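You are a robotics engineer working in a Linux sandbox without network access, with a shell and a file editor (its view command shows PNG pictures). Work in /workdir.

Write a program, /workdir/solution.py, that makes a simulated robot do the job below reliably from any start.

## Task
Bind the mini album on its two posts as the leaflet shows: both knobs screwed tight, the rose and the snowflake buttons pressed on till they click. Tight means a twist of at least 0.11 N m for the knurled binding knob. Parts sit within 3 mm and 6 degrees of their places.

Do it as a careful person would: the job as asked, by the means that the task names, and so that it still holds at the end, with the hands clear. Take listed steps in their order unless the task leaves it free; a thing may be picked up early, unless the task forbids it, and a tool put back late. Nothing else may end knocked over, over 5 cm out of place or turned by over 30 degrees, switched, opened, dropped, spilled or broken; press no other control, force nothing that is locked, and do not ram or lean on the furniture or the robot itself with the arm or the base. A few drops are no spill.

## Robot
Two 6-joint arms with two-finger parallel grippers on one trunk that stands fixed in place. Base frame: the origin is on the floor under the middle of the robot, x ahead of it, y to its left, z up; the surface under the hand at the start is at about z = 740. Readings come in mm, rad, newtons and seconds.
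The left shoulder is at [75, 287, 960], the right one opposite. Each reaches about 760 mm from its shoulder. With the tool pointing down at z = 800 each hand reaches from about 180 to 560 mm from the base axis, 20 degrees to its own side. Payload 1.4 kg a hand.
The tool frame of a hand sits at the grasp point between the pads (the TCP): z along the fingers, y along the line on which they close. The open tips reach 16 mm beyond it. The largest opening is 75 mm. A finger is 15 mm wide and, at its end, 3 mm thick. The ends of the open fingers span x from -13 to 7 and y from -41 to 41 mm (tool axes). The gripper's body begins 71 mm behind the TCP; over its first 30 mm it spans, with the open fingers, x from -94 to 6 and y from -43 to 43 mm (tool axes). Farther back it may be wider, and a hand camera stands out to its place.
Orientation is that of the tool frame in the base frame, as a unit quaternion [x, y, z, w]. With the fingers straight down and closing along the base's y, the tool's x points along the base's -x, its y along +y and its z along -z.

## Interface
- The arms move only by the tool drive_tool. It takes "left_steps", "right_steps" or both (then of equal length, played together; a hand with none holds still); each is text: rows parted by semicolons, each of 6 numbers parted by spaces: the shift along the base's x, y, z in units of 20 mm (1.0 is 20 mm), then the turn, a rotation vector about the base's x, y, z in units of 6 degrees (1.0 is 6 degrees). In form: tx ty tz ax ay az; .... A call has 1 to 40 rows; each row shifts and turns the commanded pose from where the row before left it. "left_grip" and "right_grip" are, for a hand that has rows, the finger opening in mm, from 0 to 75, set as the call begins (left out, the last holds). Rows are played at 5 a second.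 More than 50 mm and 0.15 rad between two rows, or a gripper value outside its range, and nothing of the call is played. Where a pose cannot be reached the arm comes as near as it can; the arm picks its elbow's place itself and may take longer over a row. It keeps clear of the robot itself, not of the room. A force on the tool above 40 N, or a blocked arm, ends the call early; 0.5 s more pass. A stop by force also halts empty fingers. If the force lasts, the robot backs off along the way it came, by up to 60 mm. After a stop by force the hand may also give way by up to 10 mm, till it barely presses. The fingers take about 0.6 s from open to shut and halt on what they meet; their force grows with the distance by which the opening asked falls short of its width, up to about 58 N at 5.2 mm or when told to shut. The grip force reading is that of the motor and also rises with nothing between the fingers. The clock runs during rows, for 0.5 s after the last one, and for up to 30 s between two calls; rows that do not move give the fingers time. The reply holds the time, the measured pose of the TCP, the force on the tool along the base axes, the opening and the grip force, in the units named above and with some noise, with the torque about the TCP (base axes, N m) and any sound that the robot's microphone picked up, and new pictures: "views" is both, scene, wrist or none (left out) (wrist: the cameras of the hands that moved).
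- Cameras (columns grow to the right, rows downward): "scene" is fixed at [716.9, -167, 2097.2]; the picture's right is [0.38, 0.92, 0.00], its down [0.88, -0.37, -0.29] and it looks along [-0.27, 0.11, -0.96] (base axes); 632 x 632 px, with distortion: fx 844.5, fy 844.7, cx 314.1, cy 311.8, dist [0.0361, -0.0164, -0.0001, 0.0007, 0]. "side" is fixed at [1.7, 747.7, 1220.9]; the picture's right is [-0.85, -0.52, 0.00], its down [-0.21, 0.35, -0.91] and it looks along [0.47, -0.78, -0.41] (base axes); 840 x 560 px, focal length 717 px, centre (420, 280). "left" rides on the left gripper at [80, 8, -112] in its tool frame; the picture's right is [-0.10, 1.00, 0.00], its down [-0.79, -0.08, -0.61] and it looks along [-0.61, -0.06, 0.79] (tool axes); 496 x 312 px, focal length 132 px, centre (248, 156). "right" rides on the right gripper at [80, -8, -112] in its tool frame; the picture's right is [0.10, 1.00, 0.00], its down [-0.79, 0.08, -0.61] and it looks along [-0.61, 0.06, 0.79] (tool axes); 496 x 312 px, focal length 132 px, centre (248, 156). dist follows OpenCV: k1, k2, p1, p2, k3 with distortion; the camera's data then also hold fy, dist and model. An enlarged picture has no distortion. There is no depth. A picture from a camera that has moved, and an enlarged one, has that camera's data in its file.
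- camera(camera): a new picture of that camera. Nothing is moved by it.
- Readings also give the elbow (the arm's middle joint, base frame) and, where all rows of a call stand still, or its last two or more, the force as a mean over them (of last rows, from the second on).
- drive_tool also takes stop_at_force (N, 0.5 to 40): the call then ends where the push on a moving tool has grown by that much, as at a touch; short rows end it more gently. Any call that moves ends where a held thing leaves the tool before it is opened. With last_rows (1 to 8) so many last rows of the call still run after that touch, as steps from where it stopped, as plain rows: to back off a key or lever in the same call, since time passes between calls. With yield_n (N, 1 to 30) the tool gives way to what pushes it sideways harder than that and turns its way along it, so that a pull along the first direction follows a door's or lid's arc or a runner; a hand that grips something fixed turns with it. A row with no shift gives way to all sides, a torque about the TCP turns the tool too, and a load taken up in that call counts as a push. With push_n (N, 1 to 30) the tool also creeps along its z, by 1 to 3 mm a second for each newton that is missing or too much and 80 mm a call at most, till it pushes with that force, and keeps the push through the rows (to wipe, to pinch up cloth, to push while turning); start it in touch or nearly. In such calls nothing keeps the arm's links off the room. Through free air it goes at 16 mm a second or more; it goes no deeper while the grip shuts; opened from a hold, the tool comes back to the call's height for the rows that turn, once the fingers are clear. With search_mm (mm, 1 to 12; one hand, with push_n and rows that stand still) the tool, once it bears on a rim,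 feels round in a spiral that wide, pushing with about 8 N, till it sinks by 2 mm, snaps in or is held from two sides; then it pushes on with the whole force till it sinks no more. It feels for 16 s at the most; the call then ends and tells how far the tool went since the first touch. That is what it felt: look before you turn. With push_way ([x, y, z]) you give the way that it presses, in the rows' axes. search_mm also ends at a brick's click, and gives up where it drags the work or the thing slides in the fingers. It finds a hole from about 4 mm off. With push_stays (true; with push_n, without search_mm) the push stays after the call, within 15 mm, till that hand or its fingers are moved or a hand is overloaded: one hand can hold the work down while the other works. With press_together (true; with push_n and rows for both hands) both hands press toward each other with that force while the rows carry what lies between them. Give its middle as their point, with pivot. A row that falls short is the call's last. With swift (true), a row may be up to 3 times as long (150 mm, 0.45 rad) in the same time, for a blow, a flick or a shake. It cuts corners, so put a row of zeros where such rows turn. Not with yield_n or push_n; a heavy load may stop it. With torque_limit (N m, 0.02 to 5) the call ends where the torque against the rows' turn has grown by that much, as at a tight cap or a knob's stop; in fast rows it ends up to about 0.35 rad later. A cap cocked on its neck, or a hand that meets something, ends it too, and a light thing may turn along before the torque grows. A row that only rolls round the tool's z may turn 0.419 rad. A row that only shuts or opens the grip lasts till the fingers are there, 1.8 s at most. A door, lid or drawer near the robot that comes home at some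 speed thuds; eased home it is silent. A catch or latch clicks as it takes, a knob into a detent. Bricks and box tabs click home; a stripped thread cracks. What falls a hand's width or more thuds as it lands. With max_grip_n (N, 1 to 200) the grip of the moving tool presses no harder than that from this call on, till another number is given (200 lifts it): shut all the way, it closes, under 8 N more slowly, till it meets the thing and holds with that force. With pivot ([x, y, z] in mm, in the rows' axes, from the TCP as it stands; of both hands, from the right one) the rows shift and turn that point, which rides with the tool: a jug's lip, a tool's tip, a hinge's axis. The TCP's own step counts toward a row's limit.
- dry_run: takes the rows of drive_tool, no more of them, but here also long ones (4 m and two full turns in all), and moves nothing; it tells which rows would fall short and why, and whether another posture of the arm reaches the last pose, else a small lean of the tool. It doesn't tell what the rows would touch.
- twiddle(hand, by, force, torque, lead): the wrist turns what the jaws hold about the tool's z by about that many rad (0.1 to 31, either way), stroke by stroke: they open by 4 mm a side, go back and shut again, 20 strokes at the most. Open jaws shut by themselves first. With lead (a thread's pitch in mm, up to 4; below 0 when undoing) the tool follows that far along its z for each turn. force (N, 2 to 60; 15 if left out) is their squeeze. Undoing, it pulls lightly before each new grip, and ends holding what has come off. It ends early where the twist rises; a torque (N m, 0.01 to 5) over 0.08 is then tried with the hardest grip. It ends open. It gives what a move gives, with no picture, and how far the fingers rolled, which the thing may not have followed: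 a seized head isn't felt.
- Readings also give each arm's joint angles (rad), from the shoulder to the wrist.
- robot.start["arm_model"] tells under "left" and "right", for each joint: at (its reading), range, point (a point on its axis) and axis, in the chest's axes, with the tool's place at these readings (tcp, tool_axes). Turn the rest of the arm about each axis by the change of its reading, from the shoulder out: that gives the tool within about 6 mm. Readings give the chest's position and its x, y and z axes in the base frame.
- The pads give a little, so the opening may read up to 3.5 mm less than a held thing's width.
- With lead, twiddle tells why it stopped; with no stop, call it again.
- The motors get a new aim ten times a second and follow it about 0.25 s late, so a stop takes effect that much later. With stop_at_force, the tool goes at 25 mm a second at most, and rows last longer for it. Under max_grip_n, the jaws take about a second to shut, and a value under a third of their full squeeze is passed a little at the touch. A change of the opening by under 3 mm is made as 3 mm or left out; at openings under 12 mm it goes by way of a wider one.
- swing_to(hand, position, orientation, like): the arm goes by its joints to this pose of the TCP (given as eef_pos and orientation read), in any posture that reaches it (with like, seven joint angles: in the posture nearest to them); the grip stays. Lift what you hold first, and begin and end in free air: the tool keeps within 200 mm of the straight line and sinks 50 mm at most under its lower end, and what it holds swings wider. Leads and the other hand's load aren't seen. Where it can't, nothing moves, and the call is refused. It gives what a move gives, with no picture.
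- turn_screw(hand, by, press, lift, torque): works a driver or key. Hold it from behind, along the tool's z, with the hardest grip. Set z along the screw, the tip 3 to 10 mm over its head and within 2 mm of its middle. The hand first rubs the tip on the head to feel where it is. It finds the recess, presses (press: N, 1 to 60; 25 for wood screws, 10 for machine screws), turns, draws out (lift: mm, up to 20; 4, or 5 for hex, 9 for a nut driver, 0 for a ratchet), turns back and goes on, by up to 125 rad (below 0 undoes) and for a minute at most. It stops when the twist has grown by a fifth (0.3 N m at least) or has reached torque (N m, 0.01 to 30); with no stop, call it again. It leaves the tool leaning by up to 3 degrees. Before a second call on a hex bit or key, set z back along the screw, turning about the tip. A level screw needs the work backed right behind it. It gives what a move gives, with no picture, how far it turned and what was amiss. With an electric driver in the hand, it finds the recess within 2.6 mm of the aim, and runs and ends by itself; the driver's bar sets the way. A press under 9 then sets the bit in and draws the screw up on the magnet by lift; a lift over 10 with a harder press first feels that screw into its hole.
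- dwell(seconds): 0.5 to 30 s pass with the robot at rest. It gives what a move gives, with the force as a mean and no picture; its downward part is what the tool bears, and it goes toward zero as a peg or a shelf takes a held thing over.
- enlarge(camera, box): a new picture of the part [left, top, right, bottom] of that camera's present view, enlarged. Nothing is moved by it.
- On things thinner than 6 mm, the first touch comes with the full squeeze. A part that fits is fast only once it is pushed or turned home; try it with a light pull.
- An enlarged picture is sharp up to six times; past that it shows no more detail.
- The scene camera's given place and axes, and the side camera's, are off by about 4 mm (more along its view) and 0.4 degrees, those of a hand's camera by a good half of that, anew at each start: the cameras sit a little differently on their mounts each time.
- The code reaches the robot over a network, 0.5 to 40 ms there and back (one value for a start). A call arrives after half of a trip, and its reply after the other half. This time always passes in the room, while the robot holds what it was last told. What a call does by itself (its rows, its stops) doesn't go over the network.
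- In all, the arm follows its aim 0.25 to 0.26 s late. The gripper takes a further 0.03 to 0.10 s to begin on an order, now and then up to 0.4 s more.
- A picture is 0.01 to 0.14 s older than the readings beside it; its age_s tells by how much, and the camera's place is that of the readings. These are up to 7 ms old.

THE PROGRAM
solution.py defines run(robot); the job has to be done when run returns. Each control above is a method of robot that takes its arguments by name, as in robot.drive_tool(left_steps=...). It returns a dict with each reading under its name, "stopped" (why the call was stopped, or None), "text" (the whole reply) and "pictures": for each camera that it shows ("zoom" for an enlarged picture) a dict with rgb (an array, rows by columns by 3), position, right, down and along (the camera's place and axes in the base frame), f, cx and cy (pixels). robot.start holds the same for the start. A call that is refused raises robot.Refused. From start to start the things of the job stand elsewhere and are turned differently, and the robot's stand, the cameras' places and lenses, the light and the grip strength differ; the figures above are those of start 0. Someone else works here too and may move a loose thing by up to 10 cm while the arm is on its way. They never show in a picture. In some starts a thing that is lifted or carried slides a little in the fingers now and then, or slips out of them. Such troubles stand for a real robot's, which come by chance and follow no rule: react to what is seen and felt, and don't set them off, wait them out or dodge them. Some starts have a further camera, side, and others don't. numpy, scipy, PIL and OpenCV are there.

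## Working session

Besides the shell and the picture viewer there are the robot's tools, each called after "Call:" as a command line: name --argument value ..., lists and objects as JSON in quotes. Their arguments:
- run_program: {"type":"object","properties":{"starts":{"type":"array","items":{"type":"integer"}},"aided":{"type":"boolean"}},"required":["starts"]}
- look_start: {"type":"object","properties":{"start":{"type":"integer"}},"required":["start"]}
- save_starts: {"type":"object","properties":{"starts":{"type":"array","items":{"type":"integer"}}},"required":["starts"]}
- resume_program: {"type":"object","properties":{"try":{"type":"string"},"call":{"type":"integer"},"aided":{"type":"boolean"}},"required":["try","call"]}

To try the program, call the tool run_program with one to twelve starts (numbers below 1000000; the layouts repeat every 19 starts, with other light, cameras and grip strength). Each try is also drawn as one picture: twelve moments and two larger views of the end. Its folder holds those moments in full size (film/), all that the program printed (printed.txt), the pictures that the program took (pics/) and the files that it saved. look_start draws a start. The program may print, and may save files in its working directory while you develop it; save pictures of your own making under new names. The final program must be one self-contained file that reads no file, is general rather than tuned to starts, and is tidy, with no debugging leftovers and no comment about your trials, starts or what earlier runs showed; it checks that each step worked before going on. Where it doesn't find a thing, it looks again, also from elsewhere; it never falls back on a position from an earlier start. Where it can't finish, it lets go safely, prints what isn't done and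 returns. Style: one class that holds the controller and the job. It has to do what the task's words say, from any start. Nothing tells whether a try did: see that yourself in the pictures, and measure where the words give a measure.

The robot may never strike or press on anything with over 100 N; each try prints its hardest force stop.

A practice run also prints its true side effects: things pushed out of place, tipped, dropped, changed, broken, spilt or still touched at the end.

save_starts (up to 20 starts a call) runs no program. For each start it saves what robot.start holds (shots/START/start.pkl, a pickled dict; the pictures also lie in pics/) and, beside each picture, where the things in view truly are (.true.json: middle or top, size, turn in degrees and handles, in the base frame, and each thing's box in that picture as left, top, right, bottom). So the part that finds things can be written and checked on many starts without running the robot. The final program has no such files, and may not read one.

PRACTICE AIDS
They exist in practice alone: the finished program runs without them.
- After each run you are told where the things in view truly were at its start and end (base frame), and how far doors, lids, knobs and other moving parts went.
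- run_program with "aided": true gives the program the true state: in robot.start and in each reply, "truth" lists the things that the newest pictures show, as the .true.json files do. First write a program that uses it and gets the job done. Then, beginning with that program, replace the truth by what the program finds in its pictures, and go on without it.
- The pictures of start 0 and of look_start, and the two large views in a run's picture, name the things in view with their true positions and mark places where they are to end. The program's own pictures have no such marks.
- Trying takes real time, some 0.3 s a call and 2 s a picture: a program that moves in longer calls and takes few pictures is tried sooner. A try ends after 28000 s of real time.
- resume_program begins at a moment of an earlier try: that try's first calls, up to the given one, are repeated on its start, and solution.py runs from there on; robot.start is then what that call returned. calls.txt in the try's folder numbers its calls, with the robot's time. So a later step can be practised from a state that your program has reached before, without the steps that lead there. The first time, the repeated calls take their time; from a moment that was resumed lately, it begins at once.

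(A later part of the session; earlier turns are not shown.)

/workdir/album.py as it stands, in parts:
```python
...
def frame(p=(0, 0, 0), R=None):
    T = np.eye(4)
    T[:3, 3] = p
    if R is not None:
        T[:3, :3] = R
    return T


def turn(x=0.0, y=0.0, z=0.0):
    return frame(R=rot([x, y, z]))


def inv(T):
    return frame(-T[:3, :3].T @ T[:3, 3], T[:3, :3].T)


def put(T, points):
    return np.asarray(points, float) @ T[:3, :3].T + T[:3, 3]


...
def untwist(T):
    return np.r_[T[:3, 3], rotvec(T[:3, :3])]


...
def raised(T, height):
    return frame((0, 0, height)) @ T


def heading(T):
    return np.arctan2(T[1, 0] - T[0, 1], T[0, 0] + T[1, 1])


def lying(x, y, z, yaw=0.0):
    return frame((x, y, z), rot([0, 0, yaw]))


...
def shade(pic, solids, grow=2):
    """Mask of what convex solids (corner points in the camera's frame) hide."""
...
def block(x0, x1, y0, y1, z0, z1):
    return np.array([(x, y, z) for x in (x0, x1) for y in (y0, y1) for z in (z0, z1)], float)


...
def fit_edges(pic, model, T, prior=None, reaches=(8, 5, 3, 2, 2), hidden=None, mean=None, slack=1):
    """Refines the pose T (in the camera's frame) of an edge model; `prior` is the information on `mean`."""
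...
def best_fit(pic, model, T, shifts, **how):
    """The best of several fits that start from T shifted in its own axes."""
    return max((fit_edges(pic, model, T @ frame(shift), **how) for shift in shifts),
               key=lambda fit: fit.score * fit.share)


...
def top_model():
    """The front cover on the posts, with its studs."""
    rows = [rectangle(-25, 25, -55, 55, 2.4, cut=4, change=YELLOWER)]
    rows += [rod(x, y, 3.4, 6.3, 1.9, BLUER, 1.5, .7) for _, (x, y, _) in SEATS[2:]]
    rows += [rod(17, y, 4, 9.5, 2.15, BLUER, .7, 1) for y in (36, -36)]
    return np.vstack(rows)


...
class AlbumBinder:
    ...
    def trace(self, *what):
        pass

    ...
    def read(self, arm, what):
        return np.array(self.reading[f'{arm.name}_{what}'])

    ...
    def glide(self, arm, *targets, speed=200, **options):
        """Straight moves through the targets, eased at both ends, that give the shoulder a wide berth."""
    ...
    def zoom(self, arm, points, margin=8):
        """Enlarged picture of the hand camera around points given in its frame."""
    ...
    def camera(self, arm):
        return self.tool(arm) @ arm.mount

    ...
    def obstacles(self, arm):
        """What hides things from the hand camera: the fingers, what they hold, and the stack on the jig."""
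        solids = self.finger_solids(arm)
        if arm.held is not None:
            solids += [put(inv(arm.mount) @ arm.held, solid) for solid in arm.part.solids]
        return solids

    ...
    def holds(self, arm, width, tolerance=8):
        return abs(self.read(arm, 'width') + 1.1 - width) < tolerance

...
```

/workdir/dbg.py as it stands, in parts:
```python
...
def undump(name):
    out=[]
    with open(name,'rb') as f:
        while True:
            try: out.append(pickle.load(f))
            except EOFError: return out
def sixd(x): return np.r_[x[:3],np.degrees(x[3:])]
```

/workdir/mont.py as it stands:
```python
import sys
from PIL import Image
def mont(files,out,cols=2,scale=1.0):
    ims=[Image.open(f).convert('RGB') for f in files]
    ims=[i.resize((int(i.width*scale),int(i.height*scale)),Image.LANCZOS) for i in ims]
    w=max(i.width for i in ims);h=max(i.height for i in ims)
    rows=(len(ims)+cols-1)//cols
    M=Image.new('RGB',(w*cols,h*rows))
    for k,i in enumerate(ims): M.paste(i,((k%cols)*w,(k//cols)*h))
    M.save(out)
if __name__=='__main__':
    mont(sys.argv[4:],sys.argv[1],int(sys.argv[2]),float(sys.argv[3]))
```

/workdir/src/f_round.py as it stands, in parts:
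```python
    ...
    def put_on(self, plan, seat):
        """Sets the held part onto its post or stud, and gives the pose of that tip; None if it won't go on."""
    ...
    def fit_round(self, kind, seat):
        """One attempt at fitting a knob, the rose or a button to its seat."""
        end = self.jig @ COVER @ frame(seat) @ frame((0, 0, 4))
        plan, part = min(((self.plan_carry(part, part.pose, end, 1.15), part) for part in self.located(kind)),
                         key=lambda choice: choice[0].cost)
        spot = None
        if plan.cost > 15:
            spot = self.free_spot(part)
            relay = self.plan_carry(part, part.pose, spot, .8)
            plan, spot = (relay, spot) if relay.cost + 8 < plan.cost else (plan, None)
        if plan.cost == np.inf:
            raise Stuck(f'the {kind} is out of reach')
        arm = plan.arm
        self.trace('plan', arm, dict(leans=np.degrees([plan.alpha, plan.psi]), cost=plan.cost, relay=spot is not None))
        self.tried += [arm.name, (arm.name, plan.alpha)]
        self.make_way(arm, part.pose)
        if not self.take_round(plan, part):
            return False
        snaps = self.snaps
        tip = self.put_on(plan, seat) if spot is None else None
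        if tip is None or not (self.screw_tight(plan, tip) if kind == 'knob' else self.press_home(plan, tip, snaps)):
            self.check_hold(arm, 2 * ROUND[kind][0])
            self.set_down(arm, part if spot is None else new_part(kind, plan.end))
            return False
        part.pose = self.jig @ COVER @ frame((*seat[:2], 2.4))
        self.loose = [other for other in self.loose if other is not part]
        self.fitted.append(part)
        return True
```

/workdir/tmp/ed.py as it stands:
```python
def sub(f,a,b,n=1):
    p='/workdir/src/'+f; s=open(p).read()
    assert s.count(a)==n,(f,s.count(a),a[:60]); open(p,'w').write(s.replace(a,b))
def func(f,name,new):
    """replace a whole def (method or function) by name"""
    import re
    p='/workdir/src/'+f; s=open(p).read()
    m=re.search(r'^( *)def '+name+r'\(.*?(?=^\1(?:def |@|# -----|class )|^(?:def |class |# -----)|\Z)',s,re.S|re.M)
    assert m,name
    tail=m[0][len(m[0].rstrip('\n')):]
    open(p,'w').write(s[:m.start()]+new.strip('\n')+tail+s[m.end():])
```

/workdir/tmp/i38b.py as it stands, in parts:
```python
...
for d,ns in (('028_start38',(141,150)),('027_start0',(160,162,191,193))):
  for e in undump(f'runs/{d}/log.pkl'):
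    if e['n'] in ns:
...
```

View /workdir/tmp/m.png

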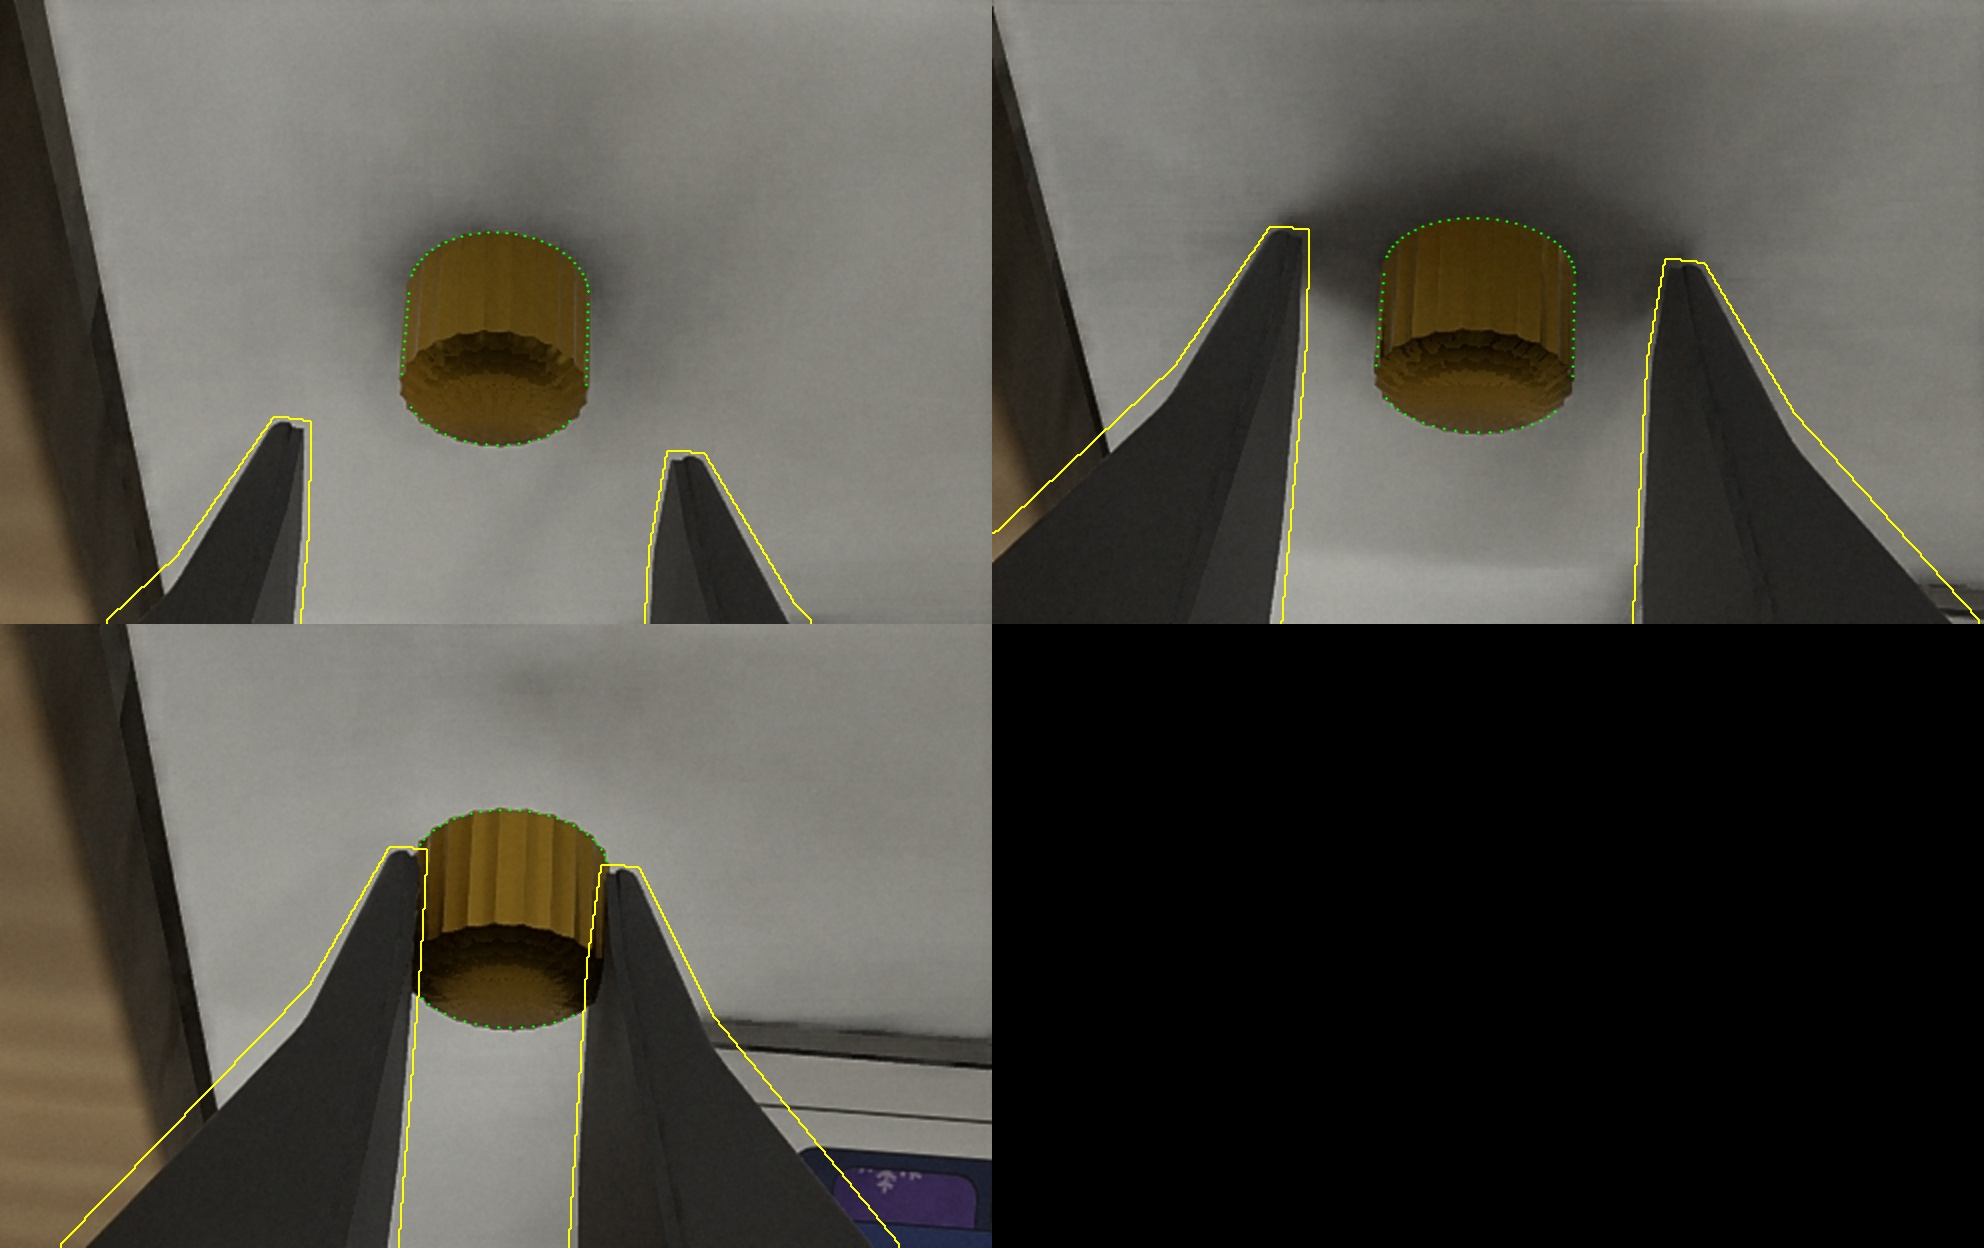

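```bash
cd /workdir; cat dbg.py | head -40; cat > tmp/lift.py <<'E'
import sys; sys.path.insert(0,'/workdir')
from devbase import *
import glob,re
def test(e,seat):
    pic=dict(e['pic'],rgb=cv2.imdecode(e['pic']['rgb'],1)); hidden=cv2.imdecode(e['hidden'],0); T=e['T']
    s=np.sign(seat[1])
    starts=[T@frame((0,0,z))@turn(x*s,y) for z,x,y in ((0,0,0),(3,.05,0),(5,.08,0),(3,0,-.12),(5,.05,-.12))]
    fits=[fit_edges(pic,top_model(),S,np.diag([.01,.01,.01,100,100,100]),hidden=hidden,mean=T) for S in starts]
    f=max(fits,key=lambda f:f.score); D=inv(T)@f.T
    return 'share %.2f %d (tight %.2f %d) lift %s'%(f.share,f.score,e['fit'].share,e['fit'].score,np.round(put(D,seat)-seat,1)),sixd(untwist(D)),[int(x.score) for x in fits]
for d,ns,seat in (('037_start88',range(80,102),(17,36,11.2)),('037_start76',range(80,140),(17,36,11.2))):
  for e in undump(f'runs/{d}/log.pkl'):
    if e['tag']=='cover' and e['n'] in ns and len(e['fit'].uv)==len(top_model()): print(e['n'],*test(e,np.array(seat)))
E
python tmp/lift.py; grep -n "def look_at_cover" -A14 src/f_round.py;  grep -n "def put_on" -A32 src/f_round.py
```

```text
import numpy as np, cv2, pickle, os
np.set_printoptions(precision=2,suppress=True,linewidth=190)
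def save(path,im): cv2.imwrite(path,np.ascontiguousarray(im[...,::-1]))
def draw(p,fits,k=2,hidden=None):
    im=cv2.resize(p['rgb'],None,fx=k,fy=k,interpolation=cv2.INTER_CUBIC)
    if hidden is not None: im[cv2.resize(cv2.morphologyEx(hidden,cv2.MORPH_GRADIENT,np.ones((2,2))),None,fx=k,fy=k)>160]=(255,255,0)
    for f in fits:
        for uv,ok,g in zip(f.uv,f.visible,f.good):
            if ok: cv2.circle(im,tuple(np.rint(((uv+.5)*k-.5)*8).astype(int).tolist()),6,(0,255,0) if g else (255,0,0),-1,cv2.LINE_AA,3)
    return im
def dump(name,obj):
    with open(name,'ab') as f: pickle.dump(obj,f)
def undump(name):
    out=[]
    with open(name,'rb') as f:
        while True:
            try: out.append(pickle.load(f))
            except EOFError: return out
def sixd(x): return np.r_[x[:3],np.degrees(x[3:])]
84 share 0.79 41 (tight 0.90 65) lift [-0.1  0.8 -0.4] [ 0.04  0.92 -0.85  0.52 -0.48  0.11] [40, 41, 40, 41, 41]
86 share 0.85 50 (tight 0.47 35) lift [-1.2 -0.7  2.8] [-1.25 -0.5   2.24  0.53 -0.92 -0.33] [50, 49, 50, 49, 50]
88 share 0.82 46 (tight 0.40 32) lift [-3.  -1.3  8. ] [-2.69 -1.13  7.16  0.8  -1.13  0.09] [46, 46, 46, 46, 46]
90 share 0.82 45 (tight 0.46 37) lift [-3.6 -1.2  7.7] [-3.04 -1.02  6.28  1.68 -1.11  0.51] [44, 44, 45, 45, 44]
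92 share 0.83 44 (tight 0.45 37) lift [-2.2 -1.2  5.5] [-2.04 -0.76  3.92  1.81 -1.64 -0.37] [44, 44, 44, 44, 44]
94 share 0.82 43 (tight 0.44 37) lift [-3.4 -0.6  5.7] [-2.09 -0.49  3.75  2.47 -1.43  1.54] [43, 43, 43, 43, 43]
96 share 0.82 45 (tight 0.41 35) lift [-5.6 -0.3  9.6] [-3.34 -0.38  7.12  3.25 -1.7   2.98] [43, 43, 44, 45, 44]
98 share 0.87 49 (tight 0.41 37) lift [-6.3  0.2  7.7] [-4.16 -0.13  5.77  2.32 -1.69  2.82] [49, 49, 48, 49, 49]
100 share 0.89 48 (tight 0.41 35) lift [-6.1  0.6  9.1] [-3.59  0.2   6.97  2.67 -1.69  3.45] [47, 47, 48, 46, 48]
114 share 0.83 53 (tight 0.90 78) lift [-0.1 -0.4  0. ] [-0.29 -0.32  0.07 -0.09 -0.04 -0.27] [52, 52, 53, 52, 52]
116 share 0.88 51 (tight 0.92 70) lift [ 0.   0.4 -0.2] [ 0.09  0.47 -0.44  0.34 -0.22 -0.  ] [51, 51, 51, 51, 51]
125 share 0.90 54 (tight 0.91 74) lift [ 0.5 -0.3 -0.1] [ 0.56 -0.31 -0.18  0.05 -0.08  0.11] [53, 54, 53, 52, 53]
127 share 0.94 56 (tight 1.00 76) lift [ 0.8 -0.   0.4] [ 0.91 -0.03  0.23  0.12 -0.17  0.08] [55, 56, 55, 55, 55]
129 share 0.86 55 (tight 0.93 76) lift [ 0.8 -0.2  0.1] [ 0.84 -0.15 -0.07  0.16 -0.22 -0.05] [55, 54, 55, 55, 55]
136 share 0.95 44 (tight 0.99 58) lift [-0.3 -0.8  0.1] [ 0.11 -0.98 -0.11  0.22 -0.18  0.65] [44, 44, 43, 43, 44]
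91:    def look_at_cover(self, arm):
92-        """Where the front cover is seen, as it has some play on the posts."""
93-        to_camera = inv(self.camera(arm))
94-        T = to_camera @ self.jig @ COVER
95-        pic = self.zoom(arm, put(T, block(-25, 25, -55, 55, 0, 10)), 4)
96-        hidden = shade(pic, self.obstacles(arm) + [put(to_camera @ part.pose, part.solids[0]) for part in self.fitted])
97-        fit = best_fit(pic, top_model(), T, [(0, 0, 0), (1.5, 0, 0), (-1.5, 0, 0), (0, 1.5, 0), (0, -1.5, 0)],
98-                       hidden=hidden, prior=np.diag([.01, .01, 3, 1e5, 1e5, 100]), reaches=(5, 3, 2, 2))
99-        self.trace('cover', arm, pic, fit, T, hidden)
100-        return self.camera(arm) @ (fit.T if fit.share > .6 else T)
101-
102-    def touch_table(self, arm, target):
103-        """Lowers the fingertips onto the table; gives how far above the target they are thought to be there."""
104-        for depth in (5, 10, 15):
105-            self.glide(arm, raised(target, -depth), speed=50, free=False)
144:    def put_on(self, plan, seat):
145-        """Sets the held part onto its post or stud, and gives the pose of that tip; None if it won't go on."""
146-        arm, width = plan.arm, 2 * ROUND[plan.arm.part.kind][0]
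147-        tip = lying(*put(self.jig @ COVER, seat), heading(plan.end))
148-        self.travel(arm, raised(tip, 28) @ inv(arm.held))
149-        self.check_hold(arm, width)
150-        if not self.twice(self.look_at_jig, arm):
151-            self.look_at_jig(arm, lost=True)
152-        self.settle(arm, raised(tip, 20) @ inv(arm.held), 4)
153-        for shift in ROUND_TRIALS:
154-            self.glide(arm, raised(tip, 7) @ inv(arm.held), speed=60)
155-            self.check_hold(arm, width)
156-            self.look_at_carried(arm)
157-            tip = lying(*put(self.look_at_cover(arm), seat), heading(plan.end))
158-            goal = tip @ frame(np.multiply((*shift, 0), .7))
159-            if self.aim(arm, arm.held, goal, tolerance=.45) > 4:
160-                break
161-            z = self.dip(arm, arm.held, goal, 7)
162-            self.trace('dip', arm, dict(miss=self.miss, at=(self.tool(arm) @ arm.held - goal)[:2, 3], z=z))
163-            if z < -2 and self.holds(arm, width):
164-                return tip
165-            # The part has come down on the tip: that tells its height, and with it its place along the line of sight.
166-            arm.held = arm.held @ frame((0, 0, .9 * (np.clip(z, -.9, .1) - min(z, 4))))
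167-        self.glide(arm, raised(self.tool(arm), 25), speed=60, free=False)
168-        return None
169-
170-    def sweep(self, arm, axis, hand, end, step, press=0.0, **options):
171-        """Turns the hand about an upright axis to the angle `end`, pressing down on the way."""
172-        start = heading(inv(axis) @ self.tool(arm) @ inv(hand))
173-        count = int(abs(end - start) / step) + 3
174-        poses = [raised(axis, -press * (t < 1)) @ turn(z=start + (end - start) * t * (.6 + .4 * t * (3 - 2 * t))) @ hand
175-                 for t in np.arange(1, count + 1) / count]
176-        stopped = self.follow(arm, poses, wait=True, free=not press, **options)
```

```bash
cd /workdir; python - <<'E'
import sys; sys.path.insert(0,'/workdir/tmp')
from ed import *
func('f_round.py','look_at_cover','''
    def look_at_cover(self, arm):
        """Where the front cover is seen: it has some play on the posts, and comes up with a part that has caught."""
        to_camera = inv(self.camera(arm))
        T = to_camera @ self.jig @ COVER
        pic = self.zoom(arm, put(T, block(-25, 25, -55, 55, 0, 10)), 4)
        hidden = shade(pic, self.obstacles(arm) + [put(to_camera @ part.pose, part.solids[0]) for part in self.fitted])
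        for level in ((3, 1e5, 1e5), (.01, 100, 100)):
            fit = best_fit(pic, top_model(), T, [(0, 0, 0), (1.5, 0, 0), (-1.5, 0, 0), (0, 1.5, 0), (0, -1.5, 0)],
                           hidden=hidden, prior=np.diag([.01, .01, *level, 100]), reaches=(8, 5, 3, 2, 2)[level[0] > 1:])
            self.trace('cover', arm, pic, fit, T, hidden)
            if fit.share > .65:
                return self.camera(arm) @ fit.T
        return self.jig @ COVER
''')
sub('f_round.py','''        for shift in ROUND_TRIALS:
''','''        for dips, shift in enumerate(ROUND_TRIALS):
''')
sub('f_round.py','''            tip = lying(*put(self.look_at_cover(arm), seat), heading(plan.end))
''','''            before, tip = tip, lying(*put(self.look_at_cover(arm), seat), heading(plan.end))
            if dips and (tip - before)[2, 3] > 2:
                self.trace('caught', arm, dict(lift=(tip - before)[:3, 3]))
                self.glide(arm, raised(before, -5) @ inv(arm.held), speed=40, free=False)
                return before
''')
sub('f_round.py','''            if z < -2 and self.holds(arm, width):
                return tip''','''            if (z < -2 or self.snaps > snaps) and self.holds(arm, width):
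                return tip''')
sub('f_round.py','def put_on(self, plan, seat):','def put_on(self, plan, seat, snaps):')
sub('f_round.py','self.put_on(plan, seat)','self.put_on(plan, seat, snaps)')
E
sed -n '/===== spacer t=547/,/===== white/p' runs/037_start89/log.txt | grep -v "aim miss" | cut -c1-130 | head -120
```

```text
===== spacer t=547 wall=1109 cpu=89 calls=304 20:49
   plan leans=[25 12] cost=3.5 bends=[1.36 1.1 ] relay=0
[64] spacer right 1.00 100 [ 1.38  1.99  1.16 -0.41 -0.06 -1.04]
[65] spacer right 1.00 103 [-0.93 -0.8  -0.34 -0.15 -0.52 -0.15]
   down miss=[ 5.63  1.85  6.31  0.33 -0.82 -0.1 ]
   down miss=[-1.7   0.38 -4.58  0.28 -0.3   0.16]
   shut miss=[-1.41  0.37 -4.62  0.17 -0.44  0.34] w=-0.98
[66] held right 0.94 65 [ 0.03  0.6   0.13  0.04 -0.    0.96]
[67] held right 0.99 61 [-0.03  0.01  0.01  0.06 -0.   -0.12]
[68] jig right 0.89 69 [-0.56  0.38 -0.32 -0.46  0.17  0.15]
   dip miss=[ 0.62  0.68 -0.    0.34 -0.85  0.08] at=[-0.75 -0.55] z=-0.76
[69] held right 0.99 64 [-0.01 -0.    0.01  0.06 -0.   -0.26]
[70] jig right 0.89 70 [-0.06  0.05 -0.16 -0.46  0.12  0.14]
   dip miss=[ 0.97  0.29 -0.    0.13 -1.08 -0.04] at=[-0.89 -0.33] z=-1.04
[71] held right 1.00 70 [ 0.03  0.    0.01  0.04 -0.   -0.08]
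[72] jig right 0.90 68 [ 0.33 -0.16  0.22 -0.32  0.13  0.07]
   dip miss=[ 0.05  0.5  -0.    0.12 -0.8  -0.17] at=[ 0.01 -0.44] z=-0.66
[73] held right 0.96 61 [-0.01 -0.    0.01 -0.02 -0.   -0.02]
[74] jig right 0.92 63 [ 0.35 -0.48 -0.52 -0.16  0.18  0.04]
   dip miss=[ 0.61  0.35 -0.    0.56 -0.63 -0.18] at=[-0.91  0.15] z=0.05
[75] held right 1.00 61 [-0.02 -0.01  0.   -0.07 -0.    0.  ]
[76] jig right 0.90 66 [-0.32  0.3  -0.3  -0.38  0.11 -0.  ]
   dip miss=[ 0.5  -0.18 -0.    0.23 -0.68 -0.21] at=[-0.54  0.06] z=-1.4
[77] held right 0.98 63 [ 0.01 -0.    0.01  0.01 -0.    0.  ]
[78] jig right 0.91 67 [-0.01 -0.19 -0.49 -0.38  0.13  0.09]
   dip miss=[ 0.11  0.57 -0.    0.35 -0.48 -0.07] at=[1.18 1.09] z=1.31
[79] held right 0.94 59 [-0.   -0.01 -0.01 -0.02 -0.   -0.02]
[80] jig right 0.91 70 [-0.44  0.63 -0.35 -0.33  0.08  0.07]
   dip miss=[ 0.63  0.08 -0.    0.12 -0.81 -0.19] at=[0.42 0.41] z=0.03
[81] held right 0.96 58 [ 0.   -0.01 -0.   -0.05 -0.   -0.01]
[82] jig right 0.90 68 [ 0.32 -0.32  0.04 -0.36  0.13  0.09]
   dip miss=[-0.75  0.4  -0.   -0.04 -0.84  0.14] at=[ 1.33 -0.07] z=-0.51
[83] held right 0.98 65 [ 0.   -0.   -0.01  0.03 -0.    0.02]
[84] jig right 0.91 64 [ 0.28 -0.39 -0.44 -0.14  0.13  0.1 ]
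   dip miss=[-0.75  0.14 -0.    0.55 -0.28 -0.02] at=[2.4  0.84] z=0.08
[85] held right 0.96 61 [-0.   -0.01  0.   -0.06 -0.   -0.03]
[86] jig right 0.90 69 [-0.15 -0.05 -0.19 -0.26  0.16  0.05]
   dip miss=[-0.35  0.43 -0.    0.05 -0.04 -0.06] at=[1.71 0.47] z=-0.14
[87] held right 0.96 59 [-0.01 -0.    0.01  0.1  -0.    0.01]
[88] jig right 0.89 70 [-0.08 -0.12 -0.37 -0.33  0.16  0.02]
   dip miss=[ 0.19  0.2  -0.    0.17 -0.4  -0.1 ] at=[-0.33 -0.69] z=-1.68
[89] held right 0.98 63 [-0.   -0.    0.01  0.01 -0.    0.02]
[90] jig right 0.90 69 [-0.08  0.04  0.22 -0.33  0.14  0.04]
   dip miss=[ 0.12  0.05 -0.    0.47 -0.48 -0.05] at=[1.14 0.68] z=-0.21
[91] held right 0.92 56 [ 0.   -0.    0.01 -0.04 -0.   -0.02]
[92] jig right 0.89 68 [-0.49  0.49 -0.37 -0.23  0.15  0.05]
   dip miss=[-0.41  0.37 -0.   -0.14 -1.05 -0.34] at=[ 0.76 -0.07] z=-0.3
[93] held right 0.90 58 [-0.   -0.02 -0.02  0.02 -0.    0.02]
[94] jig right 0.92 65 [ 0.05 -0.06 -0.38 -0.09  0.13  0.06]
   dip miss=[-0.56  0.85 -0.    0.26 -0.75  0.2 ] at=[ 0.27 -0.92] z=-0.41
[95] held right 0.95 62 [-0.02 -0.01 -0.   -0.01 -0.    0.03]
[96] jig right 0.90 65 [-0.04  0.24 -0.1  -0.34  0.06  0.07]
   dip miss=[-0.12  0.1  -0.   -0.33 -1.04 -0.61] at=[ 0.49 -0.54] z=-0.39
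[97] held right 0.96 62 [ 0.01 -0.01  0.   -0.12 -0.   -0.04]
[98] jig right 0.89 67 [ 0.11  0.04 -0.24 -0.34  0.    0.04]
   dip miss=[ 0.36  0.62 -0.    0.45 -0.92 -0.3 ] at=[0.74 0.18] z=-0.3
[99] held right 0.97 63 [ 0.    0.    0.01  0.   -0.   -0.  ]
[100] jig right 0.91 70 [-0.04 -0.07  0.03 -0.31 -0.    0.03]
   dip miss=[ 0.42  0.69 -0.    0.55 -0.88 -0.  ] at=[1.5 0.7] z=-0.17
[101] held right 0.99 65 [ 0.   -0.01 -0.01 -0.01 -0.   -0.01]
[102] jig right 0.90 68 [ 0.15  0.    0.12 -0.24  0.07  0.05]
   dip miss=[ 0.15  0.72 -0.    0.51 -0.66 -0.23] at=[0.31 0.36] z=-0.41
[103] held right 0.94 60 [-0.01 -0.01  0.    0.01 -0.    0.01]
[104] jig right 0.90 67 [-0.06 -0.15 -0.22 -0.24  0.2   0.05]
   dip miss=[-0.62 -0.12 -0.    0.49 -0.4  -0.47] at=[2.49 0.61] z=0.39
[105] held right 0.92 54 [ 0.01 -0.    0.   -0.04 -0.   -0.  ]
[106] jig right 0.90 70 [-0.08 -0.32 -0.7  -0.25  0.13  0.05]
   dip miss=[-0.38 -0.33 -0.    0.14 -0.67 -0.18] at=[1.38 0.42] z=0.14
[107] held right 0.97 59 [-0.01 -0.01 -0.    0.   -0.   -0.  ]
[108] jig right 0.89 65 [ 0.35 -0.25  0.4  -0.18  0.03  0.05]
   dip miss=[-0.28  0.45 -0.   -0.34 -0.44 -0.05] at=[0.75 0.18] z=-0.75
[109] held right 0.96 64 [-0.03  0.01  0.01 -0.05 -0.    0.01]
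[110] jig right 0.91 66 [-0.15 -0.   -0.41 -0.15  0.14  0.12]
   dip miss=[ 0.37  0.12 -0.    0.78 -0.39 -0.02] at=[0.75 0.74] z=-0.07
[111] held right 0.94 55 [-0.   -0.01 -0.    0.   -0.   -0.02]
[112] jig right 0.91 71 [-0.09  0.1  -0.27 -0.23  0.13  0.01]
   dip miss=[ 0.35  0.68 -0.    0.32 -1.   -0.22] at=[ 0.08 -0.23] z=0.44
[113] held right 0.98 63 [ 0.   -0.01 -0.01 -0.06 -0.   -0.01]
[114] jig right 0.91 66 [-0.02  0.27  0.21 -0.22  0.06 -0.03]
   dip miss=[-0.24  0.61 -0.    0.58 -0.51 -0.14] at=[1.05 0.14] z=-1.31
[115] held right 0.97 57 [-0.   -0.01 -0.   -0.02 -0.   -0.  ]
[116] jig right 0.90 69 [-0.27  0.29 -0.17 -0.23  0.06  0.07]
   dip miss=[-0.79 -0.04 -0.    0.47 -0.3  -0.1 ] at=[1.39 0.55] z=0.21
[117] held right 0.92 55 [ 0.   -0.01 -0.   -0.07 -0.   -0.01]
[118] jig right 0.92 64 [ 0.19 -0.28 -0.17 -0.14  0.1   0.05]
   dip miss=[ 0.55 -0.22 -0.    0.03 -1.2  -0.16] at=[-0.1   0.48] z=-0.09
   plan leans=[30  8] cost=4.82 bends=[1.26 1.08] relay=0
[119] spacer right 0.99 109 [ 0.99  0.39 -0.74 -0.19 -0.04  0.05]
[120] spacer right 0.97 108 [-0.48 -0.66 -0.3   0.01 -0.22  0.06]
   down miss=[ 5.96  0.5   4.21  0.26 -0.86  0.04]
   down miss=[-0.9  -0.4  -2.95  0.18 -0.26 -0.21]
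   shut miss=[-1.38 -0.33 -1.96  0.23 -0.31 -0.2 ] w=-1.3
[121] held right 0.86 52 [-0.17  0.88  1.37  0.08 -0.   -0.13]
[122] held right 0.97 64 [ 0.01  0.01 -0.    0.03 -0.   -0.03]
[123] jig right 0.90 64 [ 0.01 -0.02  0.18  0.05 -0.01  0.1 ]
   dip miss=[-0.18  0.25 -0.    0.3  -0.32  0.13] at=[1.38 0.24] z=-0.29
[124] held right 0.97 63 [-0.02  0.   -0.    0.   -0.    0.03]
[125] jig right 0.91 66 [ 0.21 -0.18 -0.02  0.01  0.    0.09]
   dip miss=[ 0.22  0.19 -0.    0.16 -0.77 -0.26] at=[-1.59 -1.27] z=-5.18
   deeper offset=[ -0.21  -0.63 -10.93] z=-10.93
   deeper offset=[  1.49   0.09 -13.64] z=-13.64
   deeper offset=[  0.35   0.62 -25.21] z=-25.21
   tamp offset=[-1.69 -0.27 32.26]
   tamped z=1.34
seated
===== white t=1052 wall=1869 cpu=117 calls=617 21:01
```

```bash
cd /workdir; python mont.py tmp/m.png 3 0.6 runs/037_start89/d0{65,66,67,68,69,95}_*.jpg runs/037_start89/d12{1,2,3}_*.jpg; cat > tmp/sd2.py <<'E'
import sys,glob,re
import numpy as np
for run in sys.argv[1:]:
  for f in sorted(glob.glob(f'runs/{run}_start*/log.txt')):
    txt=open(f).read()
    for sec in txt.split('===== ')[1:]:
        k=sec.split()[0]
        if k in('knob','rose','button','END'): continue
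        for att in sec.split('plan leans=')[1:]:
            d=re.findall(r'dip .* at=\[([^\]]*)\] z=(\S+)',att)
            sh=re.findall(r'shut miss=\[([^\]]*)\]',att); dn=re.findall(r'down miss',att)
            lean=att.split(']')[0][1:].split()
            if len(d)>=5 or (k=='spacer' and int(lean[1])>=6): print(f.split('/')[1][-7:],k,lean,'downs',len(dn),'shut',sh and sh[0].split()[:3],'dips',len(d),'last',d and d[-1],'meanz %.1f'%np.mean([float(z) for _,z in d[:-1]] or [9]))
E
python tmp/sd2.py 031 037
```

```text
start58 spacer ['20', '20'] downs 1 shut ['4.94', '-1.16', '5.17'] dips 0 last [] meanz 9.0
start58 spacer ['25', '20'] downs 0 shut [] dips 0 last [] meanz 9.0
start61 spacer ['20', '0'] downs 1 shut ['-0.63', '-0.3', '-1.86'] dips 5 last ('-0.61  0.08', '-3.32') meanz -1.4
start68 cover ['35', '6'] downs 1 shut ['5.94', '-2.74', '2.42'] dips 7 last (' 1.6  -0.35', '-3.25') meanz -0.7
start69 spacer ['20', '0'] downs 1 shut ['-0.19', '-0.99', '-1.6'] dips 5 last ('-0.56 -1.16', '-4.77') meanz -0.9
start69 spacer ['20', '0'] downs 1 shut ['-4.29', '-1.93', '-2.94'] dips 5 last ('-1.85 -0.86', '-5.27') meanz -0.7
start70 spacer ['25', '12'] downs 1 shut ['1.14', '-0.03', '4.25'] dips 0 last [] meanz 9.0
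start70 spacer ['30', '8'] downs 1 shut ['4.2', '0.48', '4.18'] dips 5 last ('-0.83 -1.2 ', '-5.86') meanz -1.0
start70 spacer ['25', '12'] downs 1 shut ['4.52', '0.8', '3.05'] dips 9 last ('-0.52 -0.97', '-2.39') meanz -0.4
start70 spacer ['25', '12'] downs 1 shut ['4.35', '0.65', '2.67'] dips 11 last ('-0.77  0.27', '-3.38') meanz -0.3
start70 spacer ['25', '12'] downs 1 shut ['-1.1', '-0.34', '-1.44'] dips 1 last ('-0.75 -0.72', '-4.69') meanz 9.0
start70 spacer ['25', '12'] downs 1 shut ['0.56', '0.9', '-0.72'] dips 4 last ('-0.59 -0.12', '-3.74') meanz -0.8
start72 spacer ['25', '12'] downs 1 shut ['0.92', '1.18', '5.37'] dips 0 last [] meanz 9.0
start72 spacer ['30', '8'] downs 1 shut ['2.51', '0.68', '5.46'] dips 0 last [] meanz 9.0
start72 spacer ['20', '16'] downs 1 shut ['4.47', '0.42', '3.17'] dips 1 last ('-0.39 -0.16', '-3.04') meanz 9.0
start72 spacer ['25', '12'] downs 1 shut ['3.52', '1.15', '4.04'] dips 0 last [] meanz 9.0
start72 spacer ['30', '8'] downs 1 shut ['4.25', '0.75', '3.74'] dips 6 last ('-1.4  -0.62', '-2.17') meanz -1.0
start72 spacer ['25', '12'] downs 1 shut ['0.88', '-0.29', '0.75'] dips 1 last ('-1.52 -0.21', '-2.17') meanz 9.0
start72 spacer ['25', '12'] downs 1 shut ['-1.58', '1.33', '0.76'] dips 2 last ('-1.06 -0.26', '-4.22') meanz -1.6
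start72 spacer ['25', '12'] downs 1 shut ['-1.52', '1.11', '-2.16'] dips 9 last ('-0.91  0.91', '-6.98') meanz -0.0
start73 red ['25', '0'] downs 1 shut ['-1.49', '0.01', '-0.45'] dips 5 last ('-0.74  0.42', '-6.12') meanz -1.4
start74 spacer ['25', '16'] downs 1 shut ['3.42', '0.8', '0.76'] dips 1 last ('-0.02 -0.31', '-3.12') meanz 9.0
start74 spacer ['25', '16'] downs 1 shut ['4.12', '-0.59', '-0.72'] dips 4 last ('0.17 0.4 ', '-2.96') meanz -0.8
start74 spacer ['25', '16'] downs 1 shut ['2.8', '1.34', '-0.45'] dips 1 last ('-0.13 -0.26', '-4.05') meanz 9.0
start74 spacer ['25', '16'] downs 1 shut ['3.', '0.33', '-0.96'] dips 1 last ('-1.09 -0.77', '-5.96') meanz 9.0
start74 spacer ['30', '12'] downs 1 shut ['3.66', '-0.1', '-1.2'] dips 4 last ('-0.58  0.31', '-3.39') meanz -0.1
tart112 spacer ['25', '16'] downs 2 shut ['0.23', '0.49', '-2.26'] dips 3 last ('-0.75 -0.91', '-5.2') meanz -0.4
tart112 spacer ['25', '16'] downs 2 shut ['1.15', '-0.89', '-1.56'] dips 1 last ('-0.76 -1.35', '-3.73') meanz 9.0
tart112 spacer ['25', '16'] downs 1 shut ['2.92', '-0.8', '-0.66'] dips 3 last ('-0.11 -0.8 ', '-3.44') meanz -1.2
tart112 spacer ['25', '16'] downs 1 shut ['3.69', '0.12', '0.87'] dips 1 last ('-0.34 -1.24', '-4.35') meanz 9.0
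tart112 spacer ['30', '12'] downs 1 shut ['0.21', '-0.28', '-1.49'] dips 1 last ('-0.78 -1.01', '-5.13') meanz 9.0
tart123 spacer ['25', '0'] downs 1 shut ['-1.89', '-0.86', '-3.21'] dips 5 last ('-0.71 -0.67', '-3.47') meanz -1.3
tart126 spacer ['20', '0'] downs 1 shut ['0.34', '0.3', '-1.02'] dips 9 last ('-0.22 -0.73', '-2.64') meanz 0.4
tart126 white ['20', '0'] downs 1 shut ['-2.44', '0.94', '-1.98'] dips 5 last ('-1.06  1.49', '-3.29') meanz -1.2
start76 green ['30', '8'] downs 2 shut ['3.14', '0.24', '-0.71'] dips 13 last (' 0.95 -0.14', '-5.73') meanz -0.9
start77 spacer ['20', '20'] downs 2 shut ['0.64', '0.21', '-2.27'] dips 2 last ('-0.57 -0.08', '-4.28') meanz -0.9
start77 spacer ['25', '8'] downs 2 shut ['-1.75', '-0.5', '-6.08'] dips 2 last ('0.31 0.13', '-3.58') meanz -0.8
start77 spacer ['25', '8'] downs 3 shut ['0.74', '-0.39', '-1.43'] dips 2 last ('-0.46 -0.15', '-2.29') meanz -1.8
start77 spacer ['25', '8'] downs 3 shut ['0.39', '0.82', '-1.03'] dips 1 last ('0.06 0.04', '-2.3') meanz 9.0
start77 spacer ['25', '8'] downs 1 shut ['-0.33', '-0.04', '-2.24'] dips 2 last ('-0.4  -0.26', '-2.66') meanz -0.8
start78 spacer ['25', '16'] downs 2 shut ['1.16', '0.44', '-0.55'] dips 1 last ('-0.6  -0.24', '-3.57') meanz 9.0
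start78 spacer ['25', '16'] downs 2 shut ['2.51', '0.03', '-1.45'] dips 2 last ('-1.19  0.04', '-2.39') meanz -0.6
start78 spacer ['25', '16'] downs 1 shut ['5.62', '1.17', '0.89'] dips 4 last ('-1.1  -1.42', '-4.58') meanz 0.8
start78 spacer ['25', '16'] downs 1 shut ['1.71', '0.86', '-0.46'] dips 1 last ('-1.   -0.21', '-4.06') meanz 9.0
start78 spacer ['30', '12'] downs 1 shut ['3.79', '0.97', '0.33'] dips 1 last ('-1.27 -0.34', '-4.49') meanz 9.0
start83 spacer ['20', '20'] downs 2 shut ['-0.02', '0.04', '-3.13'] dips 4 last ('-0.19 -0.49', '-2.85') meanz -1.0
start83 spacer ['25', '16'] downs 3 shut ['-3.48', '-1.22', '-4.71'] dips 5 last ('-1.29 -0.57', '-4.78') meanz -0.7
start83 spacer ['25', '16'] downs 1 shut ['1.39', '-0.65', '0.89'] dips 4 last ('-0.09  0.31', '-3.21') meanz -0.8
start83 spacer ['25', '16'] downs 1 shut ['2.26', '-0.52', '-1.26'] dips 2 last ('-0.3  -0.89', '-4.87') meanz -1.4
start83 spacer ['25', '12'] downs 1 shut ['1.81', '0.3', '-0.71'] dips 3 last ('-0.89 -0.94', '-5.19') meanz -0.9
start89 spacer ['25', '12'] downs 2 shut ['2.21', '0.71', '0.57'] dips 17 last (' 0.39 -0.07', '-2.17') meanz -0.3
start89 spacer ['25', '12'] downs 2 shut ['-1.41', '0.37', '-4.62'] dips 26 last ('-0.1   0.48', '-0.09') meanz -0.3
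start89 spacer ['30', '8'] downs 2 shut ['-1.38', '-0.33', '-1.96'] dips 2 last ('-1.59 -1.27', '-5.18') meanz -0.3
start89 spacer ['25', '12'] downs 2 shut ['-0.89', '-0.37', '-2.34'] dips 4 last ('2.28 1.  ', '0.52') meanz -0.6
start89 spacer ['30', '8'] downs 3 shut ['-2.7', '-0.72', '-5.47'] dips 14 last ('-0.57 -1.43', '-4.91') meanz -0.8
start89 spacer ['25', '12'] downs 3 shut ['-3.92', '-1.43', '-3.31'] dips 4 last ('-0.28 -0.98', '-2.05') meanz -0.7
start89 spacer ['25', '12'] downs 3 shut ['-2.15', '-1.31', '-2.11'] dips 4 last ('-1.14 -0.6 ', '-4.38') meanz -1.0
start90 white ['30', '0'] downs 1 shut ['-0.63', '0.61', '-0.74'] dips 15 last ('-1.21  0.82', '-4.43') meanz -0.5
```

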